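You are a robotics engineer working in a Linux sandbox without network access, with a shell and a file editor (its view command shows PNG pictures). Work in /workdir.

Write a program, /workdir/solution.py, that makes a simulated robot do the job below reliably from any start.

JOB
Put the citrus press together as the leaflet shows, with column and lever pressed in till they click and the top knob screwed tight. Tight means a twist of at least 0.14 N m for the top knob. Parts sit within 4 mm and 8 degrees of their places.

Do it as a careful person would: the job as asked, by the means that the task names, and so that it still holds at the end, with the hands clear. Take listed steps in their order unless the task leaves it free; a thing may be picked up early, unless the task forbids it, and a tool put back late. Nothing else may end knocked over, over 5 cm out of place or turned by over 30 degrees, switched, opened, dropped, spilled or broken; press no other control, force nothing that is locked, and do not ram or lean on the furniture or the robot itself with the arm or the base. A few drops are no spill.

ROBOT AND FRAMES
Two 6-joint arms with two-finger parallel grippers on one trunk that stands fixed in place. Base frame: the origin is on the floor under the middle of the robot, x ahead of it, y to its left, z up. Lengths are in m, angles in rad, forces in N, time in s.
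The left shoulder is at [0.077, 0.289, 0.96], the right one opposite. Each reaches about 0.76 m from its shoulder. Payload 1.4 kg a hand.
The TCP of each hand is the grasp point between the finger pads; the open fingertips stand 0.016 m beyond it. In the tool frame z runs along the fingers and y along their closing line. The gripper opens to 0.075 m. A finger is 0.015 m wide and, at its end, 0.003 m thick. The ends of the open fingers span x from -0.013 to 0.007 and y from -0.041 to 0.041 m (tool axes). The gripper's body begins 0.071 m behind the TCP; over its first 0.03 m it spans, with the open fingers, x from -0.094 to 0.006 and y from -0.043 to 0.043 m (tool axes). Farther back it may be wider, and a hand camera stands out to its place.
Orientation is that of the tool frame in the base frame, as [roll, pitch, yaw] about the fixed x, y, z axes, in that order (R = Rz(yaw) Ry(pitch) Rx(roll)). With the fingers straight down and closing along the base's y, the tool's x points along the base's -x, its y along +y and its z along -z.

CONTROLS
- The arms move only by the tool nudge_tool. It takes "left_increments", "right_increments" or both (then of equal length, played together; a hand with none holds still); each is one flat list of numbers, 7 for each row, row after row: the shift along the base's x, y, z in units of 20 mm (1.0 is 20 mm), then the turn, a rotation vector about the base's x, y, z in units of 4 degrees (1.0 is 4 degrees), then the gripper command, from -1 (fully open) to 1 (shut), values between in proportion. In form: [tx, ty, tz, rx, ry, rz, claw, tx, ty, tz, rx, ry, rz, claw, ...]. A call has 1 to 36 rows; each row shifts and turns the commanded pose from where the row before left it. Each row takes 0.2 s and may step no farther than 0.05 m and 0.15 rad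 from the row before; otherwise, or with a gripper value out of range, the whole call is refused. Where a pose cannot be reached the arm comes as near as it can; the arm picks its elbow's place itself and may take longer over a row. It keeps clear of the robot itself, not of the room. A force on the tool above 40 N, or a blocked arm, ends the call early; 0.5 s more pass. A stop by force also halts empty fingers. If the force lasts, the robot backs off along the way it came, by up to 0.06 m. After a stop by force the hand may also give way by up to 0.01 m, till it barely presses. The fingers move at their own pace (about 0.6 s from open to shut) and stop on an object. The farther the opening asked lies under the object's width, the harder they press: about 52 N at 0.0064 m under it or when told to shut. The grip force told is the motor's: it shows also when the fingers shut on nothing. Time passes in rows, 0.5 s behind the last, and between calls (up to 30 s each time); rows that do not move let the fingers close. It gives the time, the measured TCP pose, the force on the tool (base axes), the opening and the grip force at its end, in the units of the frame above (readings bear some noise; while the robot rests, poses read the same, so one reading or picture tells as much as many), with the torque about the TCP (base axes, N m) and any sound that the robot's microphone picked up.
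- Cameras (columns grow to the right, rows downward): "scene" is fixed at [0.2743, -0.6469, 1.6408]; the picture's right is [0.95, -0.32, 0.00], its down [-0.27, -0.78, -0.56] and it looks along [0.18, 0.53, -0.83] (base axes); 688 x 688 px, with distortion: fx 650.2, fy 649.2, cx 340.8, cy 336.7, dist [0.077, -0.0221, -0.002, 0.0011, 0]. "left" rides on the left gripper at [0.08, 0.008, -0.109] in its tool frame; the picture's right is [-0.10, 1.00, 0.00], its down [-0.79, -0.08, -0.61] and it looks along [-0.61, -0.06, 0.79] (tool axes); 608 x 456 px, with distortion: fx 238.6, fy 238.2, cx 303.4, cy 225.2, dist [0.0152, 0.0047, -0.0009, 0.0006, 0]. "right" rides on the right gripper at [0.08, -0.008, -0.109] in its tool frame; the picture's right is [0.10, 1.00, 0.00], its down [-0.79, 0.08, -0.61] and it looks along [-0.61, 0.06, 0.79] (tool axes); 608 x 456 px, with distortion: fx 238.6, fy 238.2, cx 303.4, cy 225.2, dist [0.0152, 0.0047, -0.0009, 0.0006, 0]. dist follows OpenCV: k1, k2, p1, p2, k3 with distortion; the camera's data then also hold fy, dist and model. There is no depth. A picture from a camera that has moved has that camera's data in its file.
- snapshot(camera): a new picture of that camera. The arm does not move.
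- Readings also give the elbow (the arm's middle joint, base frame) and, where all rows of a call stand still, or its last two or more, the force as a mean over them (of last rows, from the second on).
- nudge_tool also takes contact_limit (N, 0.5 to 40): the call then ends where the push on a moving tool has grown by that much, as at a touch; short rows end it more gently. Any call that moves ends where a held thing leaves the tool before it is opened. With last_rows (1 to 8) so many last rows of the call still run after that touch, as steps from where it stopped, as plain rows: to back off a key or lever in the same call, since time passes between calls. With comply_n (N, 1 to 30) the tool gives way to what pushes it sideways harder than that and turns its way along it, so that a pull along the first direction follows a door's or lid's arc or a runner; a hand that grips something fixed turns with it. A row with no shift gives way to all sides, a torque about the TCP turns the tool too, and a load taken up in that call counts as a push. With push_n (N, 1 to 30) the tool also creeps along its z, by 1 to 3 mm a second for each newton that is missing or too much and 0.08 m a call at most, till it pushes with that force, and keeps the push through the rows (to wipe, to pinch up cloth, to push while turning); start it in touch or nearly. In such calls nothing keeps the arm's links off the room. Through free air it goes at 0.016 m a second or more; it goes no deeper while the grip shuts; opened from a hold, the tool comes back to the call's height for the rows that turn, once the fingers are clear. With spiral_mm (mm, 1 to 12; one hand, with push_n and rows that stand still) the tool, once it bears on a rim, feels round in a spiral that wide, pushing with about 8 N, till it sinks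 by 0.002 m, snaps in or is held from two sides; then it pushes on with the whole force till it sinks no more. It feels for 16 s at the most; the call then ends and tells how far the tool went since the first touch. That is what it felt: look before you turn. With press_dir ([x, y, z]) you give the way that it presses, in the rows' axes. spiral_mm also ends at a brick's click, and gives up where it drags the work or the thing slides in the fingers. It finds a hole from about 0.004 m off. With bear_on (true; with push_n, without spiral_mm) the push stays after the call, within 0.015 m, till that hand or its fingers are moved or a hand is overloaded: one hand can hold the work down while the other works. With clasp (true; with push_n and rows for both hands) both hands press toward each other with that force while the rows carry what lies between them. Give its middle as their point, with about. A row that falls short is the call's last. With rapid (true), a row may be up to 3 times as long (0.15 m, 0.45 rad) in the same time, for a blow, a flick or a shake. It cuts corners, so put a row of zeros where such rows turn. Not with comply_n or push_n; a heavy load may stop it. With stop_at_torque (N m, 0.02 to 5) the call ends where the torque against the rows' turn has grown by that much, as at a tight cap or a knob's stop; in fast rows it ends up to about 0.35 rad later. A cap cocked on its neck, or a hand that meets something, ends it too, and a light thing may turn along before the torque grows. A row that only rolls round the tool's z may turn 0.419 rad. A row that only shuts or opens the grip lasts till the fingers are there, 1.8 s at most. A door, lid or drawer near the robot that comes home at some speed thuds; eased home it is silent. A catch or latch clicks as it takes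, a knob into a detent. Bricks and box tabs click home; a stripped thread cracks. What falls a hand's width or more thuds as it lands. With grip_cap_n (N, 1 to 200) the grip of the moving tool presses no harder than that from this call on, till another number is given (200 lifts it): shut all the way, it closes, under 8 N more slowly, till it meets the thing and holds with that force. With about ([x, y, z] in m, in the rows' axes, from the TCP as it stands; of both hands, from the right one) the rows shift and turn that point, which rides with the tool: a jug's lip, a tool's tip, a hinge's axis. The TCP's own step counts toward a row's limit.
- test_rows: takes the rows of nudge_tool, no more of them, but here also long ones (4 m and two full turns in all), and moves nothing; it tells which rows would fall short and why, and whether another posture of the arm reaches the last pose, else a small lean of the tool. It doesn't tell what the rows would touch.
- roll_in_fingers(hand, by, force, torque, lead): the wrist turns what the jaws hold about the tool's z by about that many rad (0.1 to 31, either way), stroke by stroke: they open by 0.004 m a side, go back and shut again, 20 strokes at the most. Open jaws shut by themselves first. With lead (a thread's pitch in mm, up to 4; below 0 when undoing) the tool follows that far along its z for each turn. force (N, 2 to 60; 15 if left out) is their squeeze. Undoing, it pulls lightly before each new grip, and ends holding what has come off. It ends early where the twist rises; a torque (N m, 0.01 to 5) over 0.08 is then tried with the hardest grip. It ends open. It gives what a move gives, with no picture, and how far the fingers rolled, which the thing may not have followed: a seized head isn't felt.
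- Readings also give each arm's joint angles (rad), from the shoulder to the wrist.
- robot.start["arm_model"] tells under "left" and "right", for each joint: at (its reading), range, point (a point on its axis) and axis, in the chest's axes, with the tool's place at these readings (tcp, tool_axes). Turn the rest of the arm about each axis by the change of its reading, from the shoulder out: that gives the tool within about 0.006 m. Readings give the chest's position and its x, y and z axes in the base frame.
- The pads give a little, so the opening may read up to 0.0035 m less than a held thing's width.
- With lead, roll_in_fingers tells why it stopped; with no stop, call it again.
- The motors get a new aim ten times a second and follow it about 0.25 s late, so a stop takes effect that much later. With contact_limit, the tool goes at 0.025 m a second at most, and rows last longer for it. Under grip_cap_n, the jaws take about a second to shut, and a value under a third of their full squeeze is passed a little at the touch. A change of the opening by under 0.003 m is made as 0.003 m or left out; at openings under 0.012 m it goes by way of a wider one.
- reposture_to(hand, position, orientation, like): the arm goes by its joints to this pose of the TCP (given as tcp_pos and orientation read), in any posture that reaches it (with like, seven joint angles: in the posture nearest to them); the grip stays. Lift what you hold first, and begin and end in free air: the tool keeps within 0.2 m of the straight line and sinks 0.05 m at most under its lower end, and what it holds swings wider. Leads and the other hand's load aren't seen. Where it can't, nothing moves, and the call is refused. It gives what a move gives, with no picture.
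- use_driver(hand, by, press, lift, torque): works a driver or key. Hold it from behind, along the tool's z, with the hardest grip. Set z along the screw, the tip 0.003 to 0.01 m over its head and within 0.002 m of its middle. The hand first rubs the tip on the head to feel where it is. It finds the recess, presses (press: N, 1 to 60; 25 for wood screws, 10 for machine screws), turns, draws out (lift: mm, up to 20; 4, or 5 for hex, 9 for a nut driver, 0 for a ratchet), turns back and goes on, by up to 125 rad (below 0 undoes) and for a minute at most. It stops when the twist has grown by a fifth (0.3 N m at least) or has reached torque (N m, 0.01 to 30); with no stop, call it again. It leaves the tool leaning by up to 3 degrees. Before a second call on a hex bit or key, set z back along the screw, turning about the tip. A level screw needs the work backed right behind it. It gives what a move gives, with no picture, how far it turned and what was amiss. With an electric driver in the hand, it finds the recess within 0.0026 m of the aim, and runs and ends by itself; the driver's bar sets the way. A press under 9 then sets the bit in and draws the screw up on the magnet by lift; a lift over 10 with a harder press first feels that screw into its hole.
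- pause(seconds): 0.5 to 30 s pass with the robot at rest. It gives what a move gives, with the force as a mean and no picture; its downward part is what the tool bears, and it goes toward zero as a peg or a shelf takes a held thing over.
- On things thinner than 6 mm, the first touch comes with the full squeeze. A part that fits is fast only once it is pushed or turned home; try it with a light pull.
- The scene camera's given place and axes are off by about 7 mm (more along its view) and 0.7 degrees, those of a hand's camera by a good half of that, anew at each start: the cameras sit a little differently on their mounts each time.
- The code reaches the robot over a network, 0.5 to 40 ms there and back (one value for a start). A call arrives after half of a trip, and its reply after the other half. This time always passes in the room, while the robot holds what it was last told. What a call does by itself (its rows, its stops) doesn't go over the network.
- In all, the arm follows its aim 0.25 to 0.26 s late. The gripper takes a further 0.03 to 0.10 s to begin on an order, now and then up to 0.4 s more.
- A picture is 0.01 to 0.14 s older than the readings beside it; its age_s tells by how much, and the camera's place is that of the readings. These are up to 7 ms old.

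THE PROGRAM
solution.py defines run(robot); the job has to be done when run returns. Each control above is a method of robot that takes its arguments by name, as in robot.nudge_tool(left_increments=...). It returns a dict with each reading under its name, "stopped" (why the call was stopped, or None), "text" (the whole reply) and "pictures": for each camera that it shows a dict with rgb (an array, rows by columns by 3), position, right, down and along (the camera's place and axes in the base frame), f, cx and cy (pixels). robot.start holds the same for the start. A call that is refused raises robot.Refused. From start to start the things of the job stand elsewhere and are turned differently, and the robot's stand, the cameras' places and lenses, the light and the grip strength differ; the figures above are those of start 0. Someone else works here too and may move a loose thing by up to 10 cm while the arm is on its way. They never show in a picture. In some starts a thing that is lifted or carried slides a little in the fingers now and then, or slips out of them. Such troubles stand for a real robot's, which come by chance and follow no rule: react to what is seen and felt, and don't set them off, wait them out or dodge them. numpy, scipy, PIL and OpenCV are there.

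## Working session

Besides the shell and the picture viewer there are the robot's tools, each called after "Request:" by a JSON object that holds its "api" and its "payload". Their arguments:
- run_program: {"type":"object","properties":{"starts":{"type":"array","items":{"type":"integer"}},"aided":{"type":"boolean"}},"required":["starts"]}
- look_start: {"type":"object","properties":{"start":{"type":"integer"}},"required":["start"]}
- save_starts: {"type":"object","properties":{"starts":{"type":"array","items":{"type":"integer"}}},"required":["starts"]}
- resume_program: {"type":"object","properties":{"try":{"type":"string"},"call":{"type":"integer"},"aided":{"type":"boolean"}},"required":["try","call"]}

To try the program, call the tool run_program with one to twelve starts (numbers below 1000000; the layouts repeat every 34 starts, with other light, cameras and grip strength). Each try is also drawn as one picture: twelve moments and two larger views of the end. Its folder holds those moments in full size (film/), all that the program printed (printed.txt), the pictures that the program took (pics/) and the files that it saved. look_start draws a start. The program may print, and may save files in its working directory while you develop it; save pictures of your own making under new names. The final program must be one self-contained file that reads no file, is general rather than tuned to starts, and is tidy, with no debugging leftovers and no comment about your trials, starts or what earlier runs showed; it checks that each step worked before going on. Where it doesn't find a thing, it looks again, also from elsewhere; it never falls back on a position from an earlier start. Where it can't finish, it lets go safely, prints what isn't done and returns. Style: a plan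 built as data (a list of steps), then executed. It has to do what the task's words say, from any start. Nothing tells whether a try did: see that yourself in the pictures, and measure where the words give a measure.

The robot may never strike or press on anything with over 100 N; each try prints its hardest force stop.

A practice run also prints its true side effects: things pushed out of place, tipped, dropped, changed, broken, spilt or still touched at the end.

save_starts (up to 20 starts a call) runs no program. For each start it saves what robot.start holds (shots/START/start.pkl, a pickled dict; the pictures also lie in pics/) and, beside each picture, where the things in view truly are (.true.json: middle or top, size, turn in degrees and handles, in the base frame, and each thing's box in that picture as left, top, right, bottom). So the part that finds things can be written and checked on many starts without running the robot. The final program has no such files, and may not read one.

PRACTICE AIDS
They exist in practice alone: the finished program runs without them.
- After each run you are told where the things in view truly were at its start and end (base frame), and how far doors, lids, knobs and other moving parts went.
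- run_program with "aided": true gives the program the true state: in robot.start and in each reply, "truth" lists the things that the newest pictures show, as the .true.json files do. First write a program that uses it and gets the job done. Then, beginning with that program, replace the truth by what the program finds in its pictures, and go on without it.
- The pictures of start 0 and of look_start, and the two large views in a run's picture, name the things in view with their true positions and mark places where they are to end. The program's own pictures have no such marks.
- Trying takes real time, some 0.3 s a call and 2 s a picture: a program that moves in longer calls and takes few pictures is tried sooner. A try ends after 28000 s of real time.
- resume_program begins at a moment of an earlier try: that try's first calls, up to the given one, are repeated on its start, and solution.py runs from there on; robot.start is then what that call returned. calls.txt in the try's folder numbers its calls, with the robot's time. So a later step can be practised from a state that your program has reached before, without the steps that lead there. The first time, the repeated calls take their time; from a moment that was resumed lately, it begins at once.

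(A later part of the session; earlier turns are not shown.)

```bash
cd /workdir && cat src/a_geom.py src/b_view.py
```

```text
import itertools
from dataclasses import dataclass
from functools import cached_property, lru_cache

import cv2
import numpy as np
from scipy import ndimage
from scipy.spatial.transform import Rotation

MM = 1e-3
DEG = np.pi / 180
UP = np.array([0.0, 0.0, 1.0])
HANDS = ("left", "right")
TABLE_TOP = 0.74
TABLE_MIDDLE = np.array([(0.25, -0.68), (0.8, 0.42)])


# ---------------------------------------------------------------- poses

def spin(vector):
    return cv2.Rodrigues(np.asarray(vector, float))[0]


def turn_of(matrix):
    return Rotation.from_matrix(matrix).as_rotvec()


def pose(place=(0, 0, 0), axes=None):
    out = np.eye(4)
    out[:3, 3] = place
    if axes is not None:
        out[:3, :3] = axes
    return out


def rot_x(angle):
    return pose(axes=spin((angle, 0, 0)))


def rot_y(angle):
    return pose(axes=spin((0, angle, 0)))


def rot_z(angle):
    return pose(axes=spin((0, 0, angle)))


def shift(x=0.0, y=0.0, z=0.0):
    return pose((x, y, z))


def inv(T):
    return pose(-T[:3, :3].T @ T[:3, 3], T[:3, :3].T)


def carry(T, points):
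    return np.asarray(points) @ T[:3, :3].T + T[:3, 3]


def nudged(T, twist):
    """T shifted by twist[:3] and turned about its own origin by twist[3:], both in the outer axes."""
    return pose(T[:3, 3] + twist[:3], spin(twist[3:]) @ T[:3, :3])


def twist_between(A, B):
    return np.r_[B[:3, 3] - A[:3, 3], turn_of(B[:3, :3] @ A[:3, :3].T)]


def gap(A, B):
    twist = twist_between(A, B)
    return np.linalg.norm(twist[:3]), np.linalg.norm(twist[3:])


def heading(T):
    return np.arctan2(T[1, 0], T[0, 0])


def wrap(angle):
    return (angle + np.pi) % (2 * np.pi) - np.pi


def skew(v):
    return np.array([[0, -v[2], v[1]], [v[2], 0, -v[0]], [-v[1], v[0], 0]])


def unit(v):
    return v / (np.linalg.norm(v, axis=-1, keepdims=True) + 1e-15)


# ---------------------------------------------------------------- meshes (built in mm)

def oblong(half_x, half_y, radius, z, x=0.0, y=0.0, facets=3):
    quarter = np.linspace(0, np.pi / 2, facets + 1)
    ring = [(x + sx * (half_x - radius) + radius * np.cos(a), y + sy * (half_y - radius) + radius * np.sin(a), z)
            for k, (sx, sy) in enumerate(((1, 1), (-1, 1), (-1, -1), (1, -1))) for a in quarter + k * np.pi / 2]
    return np.array(ring)


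def lathe(profile, x=0.0, y=0.0, facets=36):
    a = np.arange(facets) * 2 * np.pi / facets
    return [np.c_[x + r * np.cos(a), y + r * np.sin(a), np.full(facets, float(z))] for r, z in profile]


def wire(radius, gauge, turns, low, high):
    around, run = np.arange(8) * np.pi / 4, np.linspace(0, 1, int(20 * turns) + 1)
    out = radius + gauge * np.cos(around)
    return [np.c_[out * np.cos(a), out * np.sin(a), z - gauge * np.sin(around)]
            for a, z in zip(run * turns * 2 * np.pi, low + run * (high - low))]


def bevelled(half_x, half_y, radius, low, high, bevel, x=0.0, y=0.0, facets=3, foot=None):
    """The rings of a block's outer wall, from the bottom up, with rounded upper and lower edges."""
    foot = bevel if foot is None else foot
    a = np.array([0, 0.5, 1]) * np.pi / 2
    steps = [(foot * (1 - np.sin(t)), low + foot * (1 - np.cos(t))) for t in a] if foot else [(0, low)]
    steps += [(bevel * (1 - np.cos(t)), high - bevel * (1 - np.sin(t))) for t in a]
    return [oblong(half_x - d, half_y - d, max(radius - d, 0.3), z, x, y, facets) for d, z in steps]


def capped(rings):
    return [0 * rings[0] + rings[0].mean(0)] + rings + [0 * rings[-1] + rings[-1].mean(0)]


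def sleeve(half, bore, radius, low, high, bevel, foot=None):
    hole = [oblong(bore, bore, 0, z) for z in (high, low)]
    return hole[1:] + bevelled(half, half, radius, low, high, bevel, foot=foot) + hole


class Mesh:
    """Closed surfaces, each lofted through a list of rings. The coarser their grain, the longer a stretch makes an edge;
    a fold shows as a line where its cosine is under `fold`."""

    def __init__(self, *lofts, grain=1, fold=0.62):
        self.grain, points, faces = grain, [], []
        for rings in lofts:
            n, first = len(rings[0]), sum(map(len, points))
            k = np.arange(n)
            for i in range(len(rings) - 1):
                a, b = first + i * n + k, first + i * n + (k + 1) % n
                faces += [np.c_[a, b, b + n], np.c_[a, b + n, a + n]]
            points += list(rings)
        self.points = np.vstack(points) * MM
        _, index, back = np.unique(np.round(self.points, 7) + 0.0, axis=0, return_index=True, return_inverse=True)
        faces = index[back.ravel()][np.vstack(faces)]
        corners = self.points[faces]
        normals = np.cross(corners[:, 1] - corners[:, 0], corners[:, 2] - corners[:, 0])
        area = np.linalg.norm(normals, axis=1)
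        keep = area > 1e-11
        self.faces, self.normals, self.area = faces[keep], unit(normals[keep]), area[keep] / 2
        sides = np.sort(self.faces[:, [0, 1, 1, 2, 2, 0]].reshape(-1, 2), axis=1)
        order = np.lexsort(sides.T)
        twin = np.flatnonzero((sides[order][1:] == sides[order][:-1]).all(1))
        beside = np.c_[order[twin], order[twin + 1]] // 3
        bend = (self.normals[beside[:, 0]] * self.normals[beside[:, 1]]).sum(1)
        bent = bend < 0.99995
        self.edges, self.beside, self.crease = sides[order[twin]][bent], beside[bent], bend[bent] < fold
        self.low, self.high = self.points.min(0), self.points.max(0)
        self.centre = (self.low + self.high) / 2
        self.radius = np.linalg.norm(self.points - self.centre, axis=1).max()

    def facing(self, eye):
        return ((eye - self.points[self.faces[:, 0]]) * self.normals).sum(1) > 0

    def contour(self, eye):
        """The edges that draw a line as seen from the eye: outlines and sharp creases."""
        front = self.facing(eye)[self.beside]
        return self.edges[(front[:, 0] != front[:, 1]) | (front[:, 0] & self.crease)]

    def hides(self, eye, points, slack=0.6 * MM):
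        """Which of the points lie behind this mesh as seen from the eye."""
        rays = points - eye
        length = np.linalg.norm(rays, axis=1)
        rays = rays / length[:, None]
        near = np.linalg.norm(np.cross(rays, self.centre - eye), axis=1) < self.radius
        hidden = np.zeros(len(points), bool)
        front = self.facing(eye)
        if near.any() and front.any():
            corners = self.points[self.faces[front]] - eye
            inside = np.ones((near.sum(), front.sum()), bool)
            for i in range(3):
                inside &= rays[near] @ unit(np.cross(corners[:, i], corners[:, (i + 1) % 3])).T < -1e-7
            ray, face = np.nonzero(inside)
            ray, normals = np.flatnonzero(near)[ray], self.normals[front][face]
            reach = (corners[face, 0] * normals).sum(1) / (rays[ray] * normals).sum(1)
            hidden[ray[(reach > 0) & (reach < length[ray] - slack)]] = True
        return hidden


class Solid:
    """The distance from a body given by lofts of level rings, looked up in a grid."""

    def __init__(self, lofts, cell=1.0, margin=16.0):
        corners = np.vstack([ring for rings in lofts for ring in rings])
        low, high = corners.min(0) - margin, corners.max(0) + margin
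        filled = np.zeros(np.ceil((high - low) / cell).astype(int) + 1, bool)
        for level in range(filled.shape[2]):
            z = low[2] + level * cell + 0.013
            for rings in lofts:
                layer = np.zeros(filled.shape[:2], np.uint8)
                for a, b in zip(rings, rings[1:]):
                    if (a[0, 2] < z) != (b[0, 2] < z):
                        cut = a + (b - a) * (z - a[0, 2]) / (b[0, 2] - a[0, 2])
                        outline = np.round(((cut - low)[:, 1::-1] * 3 / cell + 1) * 16).astype(np.int32)
                        fine = np.zeros(3 * np.array(layer.shape), np.uint8)
                        layer ^= cv2.fillPoly(fine, [outline], 1, shift=4)[1::3, 1::3]
                filled[..., level] |= layer > 0
        cells = ndimage.distance_transform_edt(~filled) - 0.5
        self.grid, self.low, self.cell = (cells * cell * MM).astype(np.float32), low * MM, cell * MM

    def distance(self, points):
        cells = (points - self.low) / self.cell
        inside = np.clip(cells, 0, np.array(self.grid.shape) - 1)
        i, j, k = np.moveaxis((inside + 0.5).astype(int), -1, 0)
        return self.grid[i, j, k] + 0.8 * self.cell * np.linalg.norm(cells - inside, axis=-1)


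# ---------------------------------------------------------------- pictures

ORANGE, RED, BLACK, GREY, PAPER, NOT_WOOD = range(6)


def ramp(value, low, high):
    return np.clip((value - low) / (high - low), 0, 1)


class View:
    """One picture with its lens, and the edge maps drawn from it."""

    def __init__(self, camera, picture):
        self.camera = camera
        self.rgb = np.asarray(picture["rgb"], np.float32)
        self.height, self.width = self.rgb.shape[:2]
        self.focal = np.array([picture["f"], picture.get("fy", picture["f"])])
        self.middle = np.array([picture["cx"], picture["cy"]])
        self.lens = np.asarray(picture.get("dist", np.zeros(5)), float)
        u, _, vt = np.linalg.svd(np.array([picture[k] for k in ("right", "down", "along")]).T)
        self.told = pose(picture["position"], u @ vt)
        self.pose = self.told
        self.blocked = np.full((self.height, self.width), 9.0, np.float32)
        r, g, b = np.moveaxis(np.log(self.rgb + 22), 2, 0)
        chroma = cv2.GaussianBlur(np.dstack([2.2 * (r - g), 1.2 * (g - b)]), (0, 0), 0.8)
        self.tones = np.dstack([cv2.GaussianBlur(0.4 * r + 0.45 * g + 0.15 * b, (0, 0), 0.55), chroma])
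        self.light = cv2.GaussianBlur(((self.rgb + 14) / 269) ** 2.4, (0, 0), 0.55)
        self.maps, self.posture = {}, None

    def pixels(self, local):
        depth = np.maximum(local[..., 2], 0.01)
        x, y = local[..., 0] / depth, local[..., 1] / depth
        k1, k2, p1, p2, k3 = self.lens
        r2 = np.minimum(x * x + y * y, 2.8 if self.camera != "scene" else 1.0)
        gain = 1 + r2 * (k1 + r2 * (k2 + r2 * k3))
        bent = np.stack([x * gain + 2 * p1 * x * y + p2 * (r2 + 2 * x * x),
                         y * gain + p1 * (r2 + 2 * y * y) + 2 * p2 * x * y], -1)
        return bent * self.focal + self.middle

    def project(self, points):
        return self.pixels(carry(inv(self.pose), points))

    def depth(self, points):
        return (points - self.pose[:3, 3]) @ self.pose[:3, 2]

    def on_table(self):
        """Where each pixel's ray meets the level of the table top."""
        grid = np.dstack(np.meshgrid(np.arange(self.width), np.arange(self.height))).astype(float)
        flat = (grid - self.middle) / self.focal
        for _ in range(3):
            flat -= (self.pixels(np.dstack([flat, np.ones(flat.shape[:2])])) - grid) / self.focal
        rays = flat @ self.pose[:3, :2].T + self.pose[:3, 2]
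        return self.pose[:2, 3] + rays[..., :2] * (TABLE_TOP - self.pose[2, 3]) / np.minimum(rays[..., 2:], -0.01)

    def cells(self, pixels):
        return np.moveaxis(np.round(np.clip(pixels, 0, [self.width - 1, self.height - 1])).astype(int), -1, 0)

    def shows(self, points, border=3):
        pixels, depth = self.project(points), self.depth(points)
        u, v = self.cells(pixels)
        inside = ((pixels >= border) & (pixels < [self.width - border, self.height - border])).all(-1)
        return inside & (depth > 0.02) & (depth < self.blocked[v, u])

    def block(self, pieces, balls):
        """Note how far one sees at each pixel before the robot's own meshes and balls are in the way."""
        patches = []
        for mesh, T in pieces:
            corners = carry(T, mesh.points)[mesh.faces]
            depth = self.depth(corners)
            ahead = depth.max(1) > 0.012
            patches += zip(depth[ahead].min(1), self.project(corners[ahead]))
        around = np.arange(12) * np.pi / 6
        for centre, radius in zip(*balls):
            ray = unit(centre - self.pose[:3, 3])
            side = unit(np.cross(ray, self.pose[:3, 1] + 0.01))
            if self.depth(centre) > radius:
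                rim = centre + 1.1 * radius * (np.outer(np.cos(around), side) + np.outer(np.sin(around), np.cross(ray, side)))
                patches.append((self.depth(centre) - radius, self.project(rim)))
        self.blocked[:] = 9.0
        for depth, outline in sorted(patches, key=lambda patch: -patch[0]):
            cv2.fillConvexPoly(self.blocked, np.round(np.clip(outline, -3000, 3000)).astype(np.int32), float(depth))
        self.blocked = cv2.erode(self.blocked, cv2.getStructuringElement(cv2.MORPH_ELLIPSE, (7, 7)))

    @cached_property
    def tints(self):
        """How far each pixel belongs to each colour class, judged against the wood around it."""
        spots = self.on_table()
        free = (self.blocked > 8).astype(np.float32)
        sample = self.tones[((spots > TABLE_MIDDLE[0]) & (spots < TABLE_MIDDLE[1])).all(2) & (free > 0)][::5]
        sample = sample[(sample[:, 1] > 0.12) & (sample[:, 1] < 0.75) & (sample[:, 2] > 0.15)]
        if len(sample) < 100:
            return None
        wood = np.median(sample, 0)
        for width in (0.2, 0.15, 0.15):
            like = np.exp(-0.5 * (((sample - wood) / [2 * width, width, width]) ** 2).sum(1))
            wood = like @ sample / like.sum()
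        for reach in (40, 14):
            like = (np.exp(-0.5 * (((self.tones - wood) / [0.22, 0.09, 0.09]) ** 2).sum(2)) * free).astype(np.float32)
            wood = ((cv2.GaussianBlur(self.tones * like[..., None], (0, 0), reach) + 0.02 * wood)
                    / (cv2.GaussianBlur(like, (0, 0), reach)[..., None] + 0.02))
        bright, red, yellow = np.moveaxis(self.tones - wood, 2, 0)
        odd = ramp(np.sqrt((bright / 0.2) ** 2 + (red / 0.12) ** 2 + (yellow / 0.1) ** 2), 0.6, 1.4)
        warm, orange = ramp(red, 0.2, 0.45), ramp(yellow - 0.1 * red, -0.04, 0.04)
        return np.dstack([warm * orange, warm * (1 - orange), (1 - warm) * ramp(-bright, 0.3, 0.65), (1 - warm) * odd,
                          ramp(bright, -0.1, 0.15) * ramp(-red, 0.1, 0.2), odd]).astype(np.float32)

    def clear_of(self, pieces):
        """The pixels that show none of these meshes."""
        covered = np.zeros((self.height, self.width), np.uint8)
        for mesh, T in pieces:
            corners = carry(T, mesh.points)[mesh.faces[mesh.facing(carry(inv(T), self.pose[:3, 3]))]]
            for outline in np.round(np.clip(self.project(corners[self.depth(corners).min(1) > 0.012]), -3000, 3000)):
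                cv2.fillConvexPoly(covered, outline.astype(np.int32), 1)
        return cv2.dilate(covered, np.ones((5, 5), np.uint8)) == 0

    def edge_maps(self, spread):
        """How clearly an edge runs past each pixel, for eight directions of its normal."""
        if 0 not in self.maps:
            gx, gy = (cv2.Sobel(self.tones, cv2.CV_32F, *d) / 8 for d in ((1, 0), (0, 1)))
            xx, xy, yy = (cv2.GaussianBlur((a * b).sum(2), (0, 0), 0.6) for a, b in ((gx, gx), (gx, gy), (gy, gy)))
            size = np.sqrt((xx - yy) ** 2 + 4 * xy * xy) + 1e-9
            clear = size / (size + 0.035 ** 2) * size / (xx + yy + 1e-9)
            self.maps[0] = np.stack([
                clear * np.maximum(((xx - yy) * np.cos(a) + 2 * xy * np.sin(a)) / size, 0) ** 2
                for a in np.arange(8) * np.pi / 4]).astype(np.float32)
        if spread not in self.maps:
            disc = cv2.getStructuringElement(cv2.MORPH_ELLIPSE, (2 * spread + 1,) * 2)
            self.maps[spread] = np.stack([cv2.GaussianBlur(cv2.dilate(m, disc), (0, 0), 0.7 * spread)
                                          for m in self.maps[0]])
        return self.maps[spread]

    def trace(self, mesh, T, covers=(), spacing=3.0):
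        """Points along the lines that the mesh at pose T draws in this picture, as a Trace."""
        eye = carry(inv(T), self.pose[:3, 3])
        edges = mesh.contour(eye)
        ends = self.project(carry(T, mesh.points[edges]))
        length = np.minimum(np.linalg.norm(ends[:, 1] - ends[:, 0], axis=1), 900) + 1e-9
        total = np.cumsum(length)
        run = np.arange(spacing / 2, total[-1] if len(total) else 0, spacing)
        which = np.searchsorted(total, run)
        part = 1 - (total[which] - run) / length[which]
        edges = edges[which]
        a, b = mesh.points[edges[:, 0]], mesh.points[edges[:, 1]]
        trace = Trace(points=a + (b - a) * part[:, None], along=unit(b - a), edges=edges, part=part)
        world = carry(T, trace.points)
        keep = self.shows(world)
        for cover, at in [(mesh, T), *covers]:
            if keep.any():
                back = inv(at)
                keep[keep] = ~cover.hides(carry(back, self.pose[:3, 3]), carry(back, world[keep]))
        return trace.only(keep)

    def place(self, trace, T):
        """A trace's pixels and edge normals, and how the pixels move with a twist of the mesh about T's origin."""
        world = carry(T, trace.points)
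        local = carry(inv(self.pose), world)
        pixels = self.pixels(local)
        slope = np.stack([(self.pixels(local + d) - pixels) / 1e-5 for d in self.pose[:3, :3] * 1e-5], -1)
        along = unit(np.einsum("nij,nj->ni", slope, trace.along @ T[:3, :3].T))
        return pixels, along[:, ::-1] * [1, -1], np.dstack([slope, np.cross((world - T[:3, 3])[:, None], slope)])

    def strength(self, pixels, normals, spread):
        """How clearly an edge with the given normal runs within the spread of each pixel."""
        bins = np.round(np.arctan2(normals[..., 1], normals[..., 0]) * 8 / np.pi).astype(int) % 8
        u, v = self.cells(pixels)
        return self.edge_maps(spread)[bins, v, u]

    def crossings(self, pixels, normals, reach, width=1):
        """The edges met along each normal, in a band of some width: their offsets in pixels and their clearness (four each)."""
        steps = np.arange(-reach - 2.5, reach + 2.6, 0.5)
        line = pixels[:, None] + steps[:, None] * normals[:, None]
        along = (normals[:, ::-1] * [1, -1])[:, None]
        band, light = (np.array([cv2.remap(layer, (line + 1.2 * k * along).astype(np.float32), None, cv2.INTER_CUBIC,
                                           borderMode=cv2.BORDER_REPLICATE) for k in range(-width, width + 1)])
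                       for layer in (self.tones, self.light))
        mean, light = band.mean(0)[:, 3:-3], light.mean(0)
        rise = np.linalg.norm(mean[:, 2:] - mean[:, :-2], axis=2)
        slant = np.linalg.norm(band[-width:].mean(0) - band[:width].mean(0), axis=2)[:, 5:-5] / (1.2 * width + 1.2)
        mid = rise[:, 1:-1]
        clear = mid ** 2 / (mid ** 2 + 0.04 ** 2) * np.exp(-3 * (slant / (mid + 1e-6)) ** 2) * np.minimum(mid / 0.25, 1) ** 0.3
        clear *= (mid > rise[:, :-2]) & (mid >= rise[:, 2:]) & (mid > 0.015)
        best = np.argsort(-clear, axis=1)[:, :4]
        clear = np.take_along_axis(clear, best, 1)
        return np.where(clear > 0, steps[0] + 0.5 * steepest(light, best + 5), 0), clear


def steepest(light, near):
    """Where profiles of linear light are steepest near the given samples. A lens blurs in linear light, so edges lie there."""
    rows, window = np.arange(len(light))[:, None, None], near[..., None] + np.arange(-4, 5)
    slope = light[rows, window + 1] - light[rows, window - 1]
    slope = (slope * (slope[:, :, 4] / (light[rows[..., 0], near] + 0.01) ** 2)[:, :, None]).sum(-1)
    left, mid, right = slope[..., :-2], slope[..., 1:-1], slope[..., 2:]
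    peak = (mid >= left) & (mid >= right)
    places = np.arange(-3, 4) + np.where(peak, 0.5 * (left - right) / np.minimum(left - 2 * mid + right, -1e-12), 9)
    place = np.take_along_axis(places, abs(places).argmin(-1)[..., None], -1)[..., 0]
    return near + np.where(peak.any(-1), place, np.sign(right - left)[..., 3])


class Trace:
    def __init__(self, **columns):
        self.__dict__.update(columns)

    def __len__(self):
        return len(self.points)

    def only(self, keep):
        return Trace(**{name: column[keep] for name, column in self.__dict__.items()})


def matched(offsets, clear, width):
    """For each point the likeliest offset and its weight, for a model that is right to within the width."""
    vote = clear * np.exp(-0.5 * (offsets / width) ** 2)
    best = vote.argmax(1)[:, None]
    return np.take_along_axis(offsets, best, 1)[:, 0], vote.max(1) / (vote.sum(1) + 0.12)


def lever_arm(offset):
    """Turns a twist about one point into the same twist about a point at this offset from it."""
    return np.block([[np.eye(3), -skew(offset)], [np.zeros((3, 3)), np.eye(3)]])


def spread_of(shifts, turns):
    return np.diag(np.r_[np.broadcast_to(shifts, 3) * MM, np.broadcast_to(turns, 3) * DEG] ** 2)


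class Fit:
    """The twist that lays a mesh's lines onto a picture's edges, given where the mesh is expected and how surely."""

    def __init__(self, view, mesh, T, doubt, covers=()):
        self.view, self.mesh, self.expected, self.doubt, self.covers = view, mesh, T, doubt, covers
        self.twist, self.left, self.support, self.surprise, self.seen = np.zeros(6), doubt, 0.0, 0.0, 0
        self.prior = np.linalg.inv(doubt)
        self.trace = view.trace(mesh, T, covers)
        if len(self.trace) < 12:
            return
        self.seen = len(self.trace)
        pixels, normals, motion = view.place(self.trace, T)
        across = np.einsum("ni,nij->nj", normals, motion)
        blur = np.sqrt(np.percentile(np.einsum("ni,ij,nj->n", across, doubt, across), 85))
        starts = self.guesses(pixels, normals, motion, blur) if blur > 1.3 else [self.twist]
        tries = [self.refined(twist, self.trace, (2.0, 1.2, 0.8)) for twist in starts]
        twist = max(tries, key=lambda one: one[2] - self.penalty(one[0]))[0]
        self.trace = view.trace(mesh, nudged(T, twist), covers, 2.5)
        self.seen = len(self.trace)
        if self.seen >= 12:
            self.twist, self.left, self.support = self.refined(twist, self.trace, (1.2, 0.9, 0.8, 0.8))
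            self.surprise = np.sqrt(self.twist @ self.prior @ self.twist)

    @property
    def pose(self):
        return nudged(self.expected, self.twist)

    def penalty(self, twists):
        return 0.006 * np.einsum("...i,ij,...j->...", twists, self.prior, twists)

    def guesses(self, pixels, normals, motion, blur):
        """A few twists to start from, found by drawing ever closer round the best of many."""
        chance = np.random.default_rng(0)
        some = slice(None, None, 1 + len(pixels) // 150)
        root = np.linalg.cholesky(self.doubt)
        kept, scale = np.zeros((1, 6)), 1.5
        while True:
            count = 4000 if blur * scale > 12 else 900
            twists = np.vstack([kept, kept[chance.integers(len(kept), size=count)] + scale * chance.normal(size=(count, 6)) @ root.T])
            moved = pixels[some] + np.einsum("nij,kj->kni", motion[some], twists)
            spread = int(np.clip(blur * scale / 3.5, 1, 6))
            order = np.argsort(self.penalty(twists) - self.view.strength(moved, normals[some], spread).mean(1))[:250]
            chosen = [order[0]]
            for k in order:
                apart = np.sqrt((((moved[chosen] - moved[k]) * normals[some]).sum(2) ** 2).mean(1))
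                if apart.min() > 0.9 * spread and len(chosen) < 8:
                    chosen.append(k)
            kept, scale = twists[chosen], scale / 2.6
            if blur * scale < 1.2:
                return [np.zeros(6), *kept[:4]]

    def refined(self, twist, trace, widths):
        centre = carry(self.expected, trace.points.mean(0))
        away = centre - self.view.pose[:3, 3]
        floor = spread_of(0.1 + 0.4 * np.linalg.norm(away), 0.15)
        floor[:3, :3] += np.outer(away, away) * 0.004 ** 2
        back = lever_arm(self.expected[:3, 3] - centre)
        for width in widths:
            pixels, normals, motion = self.view.place(trace, nudged(self.expected, twist))
            offsets, clear = self.view.crossings(pixels, normals, int(2 * width + 1.5), self.mesh.grain)
            miss, weight = matched(offsets, clear, width)
            rows = np.einsum("ni,nij->nj", normals, motion)
            weighted = rows.T * weight / (1.5 * max(width, 1) ** 2)
            soften = np.linalg.inv(np.eye(6) + weighted @ rows @ back @ floor @ back.T)
            left = np.linalg.inv(self.prior + soften @ weighted @ rows)
            twist = left @ soften @ weighted @ (miss + rows @ twist)
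        return twist, (left + left.T) / 2, (clear * np.exp(-0.5 * (offsets / 0.9) ** 2)).max(1).mean()
```

```bash
cd /workdir && cat src/c_hand.py src/d_arm.py src/e_parts.py
```

```text
# ---------------------------------------------------------------- the gripper as the cameras see it

def finger_loft(side, carries_slide, opening=0.0):
    """One finger in the tool frame; its sections are z, inner y, outer y and rear x."""
    root = [(-67.5, 5.2, 22.8, -85), (-48.9, 3.7, 22.8, -75)] if carries_slide else [
        (-60.5, 5.2, 25, -85), (-52.3, 5.1, 24.9, -75)]
    rings = []
    for z, inner, outer, rear in root + [(-30, 1.63, 15.35, -45.3), (-10.6, 0.53, 7.28, -28.9), (16, -0.36, 2.6, -5.2)]:
        ring = np.array([(6.8, inner, z), (6.8, outer, z), (rear, outer if z < -55 else inner + 2.6, z), (rear, inner, z)])
        rings.append(((ring + (0, opening / 2, 0)) * [1, side, 1])[::side])
    return capped(rings)


@lru_cache(None)
def gripper_meshes(hand, opening):
    """The fingers at an opening in mm, and the rest of the gripper."""
    side = 1 if hand == "left" else -1
    blocks = [(8, 19.9, -1.4, side * (opening / 2 - 14.9), -75.5, -62.4), (40, 40.2, -41.2, 2.9 * side, -110, -68.9),
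              (48, 48, -46, 0, -105, -72)]
    return (Mesh(*(finger_loft(s, s == side, opening) for s in (-1, 1))),
            Mesh(*(capped([oblong(hx, hy, 0, z, x, y, facets=1) for z in heights]) for hx, hy, x, y, *heights in blocks)))


# ---------------------------------------------------------------- the arms' geometry

SHOULDER = {"left": np.array([0.06, 0.3, 0.96]), "right": np.array([0.06, -0.3, 0.96])}
UPPER_ARM, FOREARM, FOREARM_BEND, WRIST = 0.264, np.hypot(0.245, 0.06), np.arctan2(0.245, 0.06), 0.074
FLANGE = np.array([0.044, 0.0, 0.1663])
JOINT_LOW = np.array([-2.0, -1.2, 0.4, -1.536, -1.536, -2.059])
JOINT_HIGH = np.array([2.0, 2.059, 3.054, 1.536, 1.536, 2.059])
LENS = np.array([0.08, 0.0, -0.109])
FULL_OPEN = 0.075


def turning(axis, angle):
    c, s = np.cos(angle), np.sin(angle)
    out = np.zeros(np.shape(angle) + (3, 3))
    i, j = (axis + 1) % 3, (axis + 2) % 3
    out[..., axis, axis], out[..., i, i], out[..., j, j], out[..., j, i], out[..., i, j] = 1, c, c, s, -s
    return out


def skeleton(hand, q):
    """For joint angles of any batch shape: the places of shoulder, elbow and wrist joints, two link axes and the tool."""
    q = np.moveaxis(np.asarray(q, float), -1, 0)
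    swing = turning(2, q[0])
    fore = q[1] + q[2] - np.pi / 2
    pitched = swing @ turning(1, fore + q[3])

    def leaning(angle):
        return swing[..., 0] * np.sin(angle)[..., None] + UP * np.cos(angle)[..., None]

    shoulder = SHOULDER[hand] + 0.02 * swing[..., 0]
    elbow = shoulder + UPPER_ARM * leaning(q[1])
    wrist = elbow + FOREARM * leaning(fore + FOREARM_BEND)
    knuckle = wrist + WRIST * pitched[..., 0]
    tool = np.zeros(q.shape[1:] + (4, 4))
    tool[..., :3, :3] = pitched @ turning(2, q[4]) @ turning(0, q[5]) @ turning(1, np.pi / 2)
    tool[..., :3, 3], tool[..., 3, 3] = knuckle + tool[..., :3, :3] @ FLANGE, 1
    return shoulder, elbow, wrist, knuckle, leaning(fore), pitched[..., 2], tool


def forward(hand, q):
    return skeleton(hand, q)[-1]


def backward(hand, tool):
    """The joint angles for tool poses of any batch shape; NaN where the arm is too short."""
    axes = tool[..., :3, :3]
    x, y, z = np.moveaxis(tool[..., :3, 3] - axes @ FLANGE - SHOULDER[hand], -1, 0)
    swing = np.arctan2(y, x)
    local = turning(2, -swing) @ axes
    yaw = np.arcsin(np.clip(local[..., 1, 2], -1, 1))
    pitch = np.arctan2(-local[..., 2, 2], local[..., 0, 2])
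    roll = np.arctan2(local[..., 1, 0], local[..., 1, 1])
    out, up = np.hypot(x, y) - 0.02 - WRIST * np.cos(pitch), z + WRIST * np.sin(pitch)
    cosine = (out * out + up * up - UPPER_ARM ** 2 - FOREARM ** 2) / (2 * UPPER_ARM * FOREARM)
    bend = np.arccos(np.where(abs(cosine) <= 1, cosine, np.nan))
    lift = np.arctan2(out, up) - np.arctan2(FOREARM * np.sin(bend), UPPER_ARM + FOREARM * np.cos(bend))
    elbow = bend - FOREARM_BEND + np.pi / 2
    return np.stack([swing, lift, elbow, wrap(pitch - lift - elbow + np.pi / 2), yaw, roll], -1)


def leeway(q):
    """How far the tightest joint is from its stop; negative where the pose can't be taken."""
    return np.nan_to_num(np.minimum(q - JOINT_LOW, JOINT_HIGH - q).min(-1), nan=-1.0)


def jacobian(hand, q):
    tools = forward(hand, q + np.vstack([np.zeros(6), np.eye(6) * 1e-5]))
    return np.array([twist_between(tools[0], T) for T in tools[1:]]).T / 1e-5


def aimed(azimuth, tilt):
    """Tool axes with the fingers down, leaning out by the tilt toward the azimuth; the camera is on the near side."""
    return turning(2, azimuth) @ turning(1, -np.asarray(tilt)) * [-1, 1, -1]


def placed(tool, points):
    """Points given in the tool frame, for tool poses of any batch shape."""
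    return points @ np.swapaxes(tool[..., :3, :3], -1, -2) + tool[..., None, :3, 3]


def link_balls(hand, q):
    """Balls that cover the links from the shoulder to the gripper's motor: centres and radii."""
    shoulder, elbow, wrist, knuckle, fore, yaw_axis, tool = skeleton(hand, q)
    crook = elbow + 0.055 * fore
    balls = [(shoulder + (elbow - shoulder) * u, 0.045) for u in np.linspace(0, 1, 7)]
    balls += [(crook + (wrist - crook) * u, 0.04) for u in np.linspace(0, 1, 7)]
    balls += [(knuckle + yaw_axis * d, 0.039) for d in (0.0, 0.035, 0.07)] + [((wrist + knuckle) / 2 + yaw_axis * 0.035, 0.042)]
    balls += [(knuckle + tool[..., :3, 2] * d, 0.037) for d in (0.025, 0.05)]
    return np.stack([c for c, _ in balls], -2), np.array([r for _, r in balls])


def holding_torques(hand, q, load):
    """What gravity asks of the joints, with a load in kg at the fingers."""
    shoulder, elbow, wrist, knuckle, _, yaw_axis, tool = skeleton(hand, q)
    pitch_axis = turning(2, q[..., 0])[..., 1]
    masses = [(1.3, (shoulder + elbow) / 2), (1.0, (elbow + wrist) / 2), (0.5, (wrist + knuckle) / 2),
              (0.9, knuckle + 0.056 * tool[..., :3, 2]), (load, tool[..., :3, 3])]
    torques = [sum(m * (np.cross(at - joint, -9.81 * UP) * axis).sum(-1) for m, at in masses[i:]) for i, (joint, axis)
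               in enumerate([(shoulder, pitch_axis), (elbow, pitch_axis), (wrist, pitch_axis), (knuckle, yaw_axis)])]
    return np.stack([0 * torques[0], *torques, 0 * torques[0]], -1)


def nominal_mount(hand):
    side = 1 if hand == "left" else -1
    along = unit(np.array([-0.6093, -0.0598 * side, 0.7907]))
    down = unit(np.cross(along, (-0.0976 * side, 0.9952, 0)))
    return pose(LENS + (0, 0.008 * side, 0), np.c_[np.cross(down, along), down, along])


def finger_outline(z):
    """At a depth along the fingers (mm): the rear edge's x, and how far the inner and outer faces stand off."""
    depths = (-67, -52, -30, -11, 16)
    return (np.interp(z, depths, values) for values in
            ((-88, -71, -47, -27.6, -5.4), (5.2, 4.5, 2.3, 0.5, 0), (25, 24.6, 15.3, 7.3, 2.6)))


def finger_points(depths):
    points = []
    for z in depths:
        rear, inner, outer = finger_outline(z)
        for u in np.linspace(0, 1, 4 if z > 8 else 6 if z > -8 else 8):
            points += [(6.8 + u * (rear - 6.8), y, z) for y in (inner, outer + u * (inner + 2.6 - outer))]
    return np.array(points) * MM


@lru_cache(None)
def gripper_balls(opening, fine):
    """Points on the fingers, the gripper's body and its camera in the tool frame, and a radius for each."""
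    finger = finger_points((16, 12.5, 9, 5, 1, -3, -8, -13, -19, -26, -34, -43, -54, -66) if fine else (16, 2, -25, -60))
    finger = (finger if fine else finger[np.r_[0:2, 6:10, 18:22, 34:38, 50:52]]) + (0, opening / 2, 0)
    wide = max(0.043, opening / 2 + 0.025)
    body = [(x, y, -0.071) for x in np.linspace(-0.094, 0.006, 11 if fine else 3) for y in np.linspace(-0.043, 0.043, 11 if fine else 7)]
    body += [(x, y, z) for x in (-0.094, -0.044, 0.006) for y in (-wide, -0.02, 0, 0.02, wide) for z in (-0.075, -0.101)[:1 + fine]]
    mount = nominal_mount("left")
    camera = carry(mount, list(itertools.product((-0.011, 0.011), (-0.011, 0.011), (-0.025, -0.003))))
    camera = np.vstack([camera, camera * (1, -1, 1)])
    bar = [(x, 0, -0.124) for x in np.linspace(0, 0.085, 7)]
    points = np.vstack([finger, finger * (1, -1, 1), body, camera, bar])
    return points, np.r_[np.zeros(len(points) - 23), np.full(16, 0.003), np.full(7, 0.009)]


# ---------------------------------------------------------------- the parts (in mm; z up as mounted, y from cup to column)

class Pinch:
    """Two opposite faces to take a part by: the closing line's turn about z, their middle, distance and extent."""

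    def __init__(self, width, heights, across=0.0, at=(0, 0), turn=0.0, cost=0.0):
        self.width, self.heights, self.across, self.cost = width * MM, heights, across, cost
        self.frame = shift(at[0] * MM, at[1] * MM) @ rot_z(turn * DEG - np.pi / 2)

    def grasps(self, part):
        """Tool poses in the part's frame, and for each a cost that grows as the hold gets weaker."""
        low, high = self.heights
        patch = np.array([(x, z) for x in np.linspace(-self.across, self.across, 1 + int(self.across))
                          for z in np.linspace(low, high, 1 + int((high - low) / 1.5))])
        spots = np.array([(x, z) for x in np.arange(-self.across - 14, self.across + 14.1, 2)
                          for z in np.arange(low - 10, high + 14.1, max(2, (high - low) / 20))])
        weight_at = carry(inv(self.frame), part.balance)[[0, 2]] / MM
        pulls = [(0, 0)] + [(k * np.cos(a), k * np.sin(a)) for a in np.arange(8) * np.pi / 4 for k in (0.02, 0.12)]
        tools, costs = [], []
        for azimuth, tilt in itertools.product((0, np.pi), np.arange(-180, 180, 5) * DEG):
            axes = aimed(azimuth, tilt)
            x, z = np.moveaxis((patch - spots[:, None]) @ axes[::2, ::2], 2, 0)
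            touch = (z < 14) & (z > -11) & (x < 5.3) & (x > next(finger_outline(z)) + 2)
            count = touch.sum(1) + 1e-9
            middle = touch @ patch / count[:, None]
            spread = np.sqrt(np.maximum(touch @ (patch ** 2).sum(1) / count - (middle ** 2).sum(1), 1e-6))
            cost = (2 + 0.15 * part.mass * np.linalg.norm(middle - weight_at, axis=1)) / spread + self.cost
            fit = np.flatnonzero((spread > 1.6) & (cost < 3))
            poses = np.tile(pose(axes=axes), (len(fit), 1, 1))
            poses[:, ::2, 3] = spots[fit] * MM
            poses = self.frame @ poses
            free = np.ones(len(fit), bool)
            for extra, margin in ((0.012, 0.002), (0.005, 0.0002)):
                balls, _ = gripper_balls(round(self.width + extra, 4), True)
                free[free] = part.solid.distance(placed(poses[free], balls)).min(1, initial=1) > margin
            if free.any():
                best = np.unique((cost[fit][free, None] + spots[fit][free] @ np.transpose(pulls)).argmin(0))
                tools.append(poses[free][best])
                costs.append(cost[fit][free][best])
        return np.vstack(tools), np.concatenate(costs)


UPRIGHT, LYING = np.eye(4), rot_y(-np.pi / 2)


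class Part:
    def __init__(self, name, lofts, seat=None, pinches=(), turns=1, mass=0.05, balance=None, rests=(UPRIGHT,),
                 drawn=None, tint=GREY, steel=None, crisp=0.72, phases=1, headings=(0, 360), **looks):
        self.name, self.lofts, self.pinches, self.turns, self.mass = name, lofts, pinches, turns, mass
        self.mesh, self.tint, self.steel = Mesh(*(drawn or lofts), **looks), tint, steel
        self.crisp, self.phases = crisp, [rot_z(k * 2 * np.pi / phases) for k in range(phases)]
        self.headings = np.array(headings) * DEG
        self.seat = seat and shift(*np.array(seat) * MM)
        self.balance = self.mesh.centre if balance is None else np.array(balance) * MM
        self.alike = np.array([rot_z(k * 2 * np.pi / turns) for k in range(turns)])
        self.rests = [shift(z=-carry(rest, self.mesh.points)[:, 2].min()) @ rest for rest in rests]

    @cached_property
    def solid(self):
        return Solid(self.lofts, cell=max(1.0, self.mesh.radius / 0.08 if self.mesh.radius > 0.11 else 0))

    def layer(self, distance):
        """Points about 8 mm apart, that far off the part's surface."""
        shell = np.argwhere(abs(self.solid.grid - distance) < 0.7 * self.solid.cell) * self.solid.cell + self.solid.low
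        return shell[np.unique(np.round(shell / 0.008), axis=0, return_index=True)[1]]

    @cached_property
    def hull(self):
        return self.layer(0.0)

    @cached_property
    def halo(self):
        return self.layer(0.008 if self.mesh.radius < 0.2 else 0.014)

    def tints(self, points):
        return np.where(self.steel(*(points / MM).T), GREY, self.tint) if self.steel else np.full(len(points), self.tint)

    @cached_property
    def grasps(self):
        tools, costs = zip(*(pinch.grasps(self) for pinch in self.pinches))
        widths = np.repeat([pinch.width for pinch in self.pinches], [len(c) for c in costs])
        return np.vstack(tools), np.concatenate(costs), widths


def base_lofts():
    plate = [ring * np.c_[1 - 0.00136 * (ring[:, 1] + 55), np.ones((len(ring), 2))]
             for ring in bevelled(59.9, 95, 30.4, 0, 17.9, 2.8, y=-55, facets=6, foot=6.4)]
    return [capped(plate), sleeve(20.3, 10.5, 0.8, 17.91, 45, 2.2, foot=0),
            lathe([(30.2, 17.91), (33, 17.91), (33, 22), (30.2, 22), (30.2, 17.91)], y=-80)]


def ring_lofts():
    return [sleeve(19, 10.5, 3, 0, 27, 3), lathe([(34.2, 0), (40.9, 0), (40.9, 19.7), (34.2, 19.7), (34.2, 0)], y=-80),
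            capped(bevelled(7.8, 14, 1, 0.1, 20.7, 1, y=-29, foot=0))]


def head_lofts():
    dome = [(0, 0), (35, 0), (35, 11), (28.2, 22.5), (23.2, 32.8), (13.9, 39), (0, 41)]
    hub = [(0, 11.9), (10.7, 11.9), (10.7, 33.9), (5.7, 33.9), (5.7, 13), (0, 13)]
    return [sleeve(20, 10.5, 2, 0, 45, 3.2), capped(bevelled(7.9, 17.6, 2, 14.7, 35.4, 2, y=-32.6)), lathe(dome, y=-80),
            lathe(hub, x=38, facets=24), capped(bevelled(15.5, 10.9, 1, 0.2, 11.9, 1, x=33.5))]


def column_lofts():
    sections = ((8, 0), (10, 3), (10, 112), (9.78, 114), (9.78, 180), (10, 182), (10, 201), (8.1, 204))
    return [capped([oblong(half, half, 0, z, facets=1) for half, z in sections]),
            lathe([(0, 204.01), (3.7, 204.01), (3.7, 216), (0, 216)], facets=16)]


def leaflet_lofts(depth):
    return [capped([oblong(210, depth / 2, 0, 0, y=depth / 2 - 96.5, facets=1), oblong(210, 0.5, 0, 265, y=40, facets=1)])]


PARTS = {part.name: part for part in [
    Part("base", base_lofts(), (0, 0, 0), [Pinch(40.6, (24, 42), 17, turn=turn) for turn in (0, 90)], mass=0, tint=ORANGE),
    Part("column", column_lofts(), (0, 0, 18), [Pinch(20, (70, 135), 9), Pinch(20, (20, 190), 9, cost=0.5)],
         turns=4, mass=0.23, rests=[LYING], grain=4, fold=0.9),
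    Part("cup", [lathe([(0, 0), (27.9, 0), (27.8, 52), (27, 52), (27, 1.6), (0, 1.6)])], (0, -80, 18),
         [Pinch(56, (16, 51))], turns=24, mass=0.12),
    Part("spacer", [sleeve(15, 10.5, 2, 0, 40, 2)], (0, 0, 45), [Pinch(30, (2, 38), 12.5)], turns=4, mass=0.12,
         tint=BLACK),
    Part("ring arm", ring_lofts(), (0, 0, 85),
         [Pinch(38, (3, 24), 16)] + [Pinch(7, (2, 19), at=(37.5 * np.sin(a * DEG), -80 - 37.5 * np.cos(a * DEG)),
                                           turn=a + 90, cost=0.4) for a in (-120, -90, -45, 0, 45, 90, 120)],
         mass=0.25, balance=(0, -40, 11), tint=ORANGE),
    Part("funnel", [lathe([(13.8, 0), (14.4, 0), (14.4, 7.9), (32.6, 15.7), (39.4, 27), (39.4, 42), (38.4, 42), (38.4, 29.3),
                           (31.9, 29.3), (31.9, 16.7), (13.8, 8.3), (13.8, 0)])], (0, -80, 78),
         [Pinch(2, (31, 42), at=(38.9, 0))], turns=24),
    Part("strainer", [lathe([(0, 0), (35.5, 0), (35.5, 2.5), (25, 2.5), (24.6, 13), (21.5, 25), (11.7, 36), (0, 42)])],
         (0, -80, 108), [Pinch(49, (4, 17))], turns=24),
    Part("spring", [lathe([(15.5, 0), (18, 0), (18, 48), (15.5, 48), (15.5, 0)])], (0, 0, 112), [Pinch(36, (2, 46))], turns=24,
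         drawn=[wire(16.65, 0.85, *coil) for coil in ((6.5, 2.2, 47.2), (1, 1.21, 1.21), (1, 46.79, 46.79))],
         crisp=0.5, phases=5),
    Part("head", head_lofts(), (0, 0, 160),
         [Pinch(40, (3, 42), 17, turn=turn) for turn in (0, 90)] + [Pinch(16, (16, 33), 14, at=(0, -35))],
         mass=0.35, balance=(4, -40, 20), crisp=0.6, tint=ORANGE, steel=lambda x, y, z: (y < -50) | ((x > 24) & (z > 12))),
    Part("buffer", [sleeve(17.1, 10.5, 3.4, 0, 16, 3)], (0, 0, 205), [Pinch(34, (2.5, 13.5), 13.5)], turns=4, tint=RED),
    Part("knob", [lathe([(4.3, 0), (11.9, 0), (11.9, 8.5), (18.3, 8.5), (18.3, 20.4), (15.5, 24), (0, 24), (0, 14), (4.3, 14),
                         (4.3, 0)])], (0, 0, 222), [Pinch(36, (9, 21))], turns=24, tint=BLACK, crisp=0.6),
    Part("lever", [lathe([(0, 0), (4.6, 0), (4.6, 69.7), (9.1, 69.7), (10.9, 74.3), (10.9, 136), (7.4, 142), (0, 142)], facets=24)],
         (38, 0, 173), [Pinch(21.8, (75, 120)), Pinch(9.6, (40, 68), cost=0.3)], turns=36, mass=0.1, rests=[LYING],
         tint=BLACK, steel=lambda x, y, z: z < 70),
    Part("leaflet", leaflet_lofts(193), drawn=leaflet_lofts(1), tint=PAPER, headings=(-126, -54), grain=3),
]}
```

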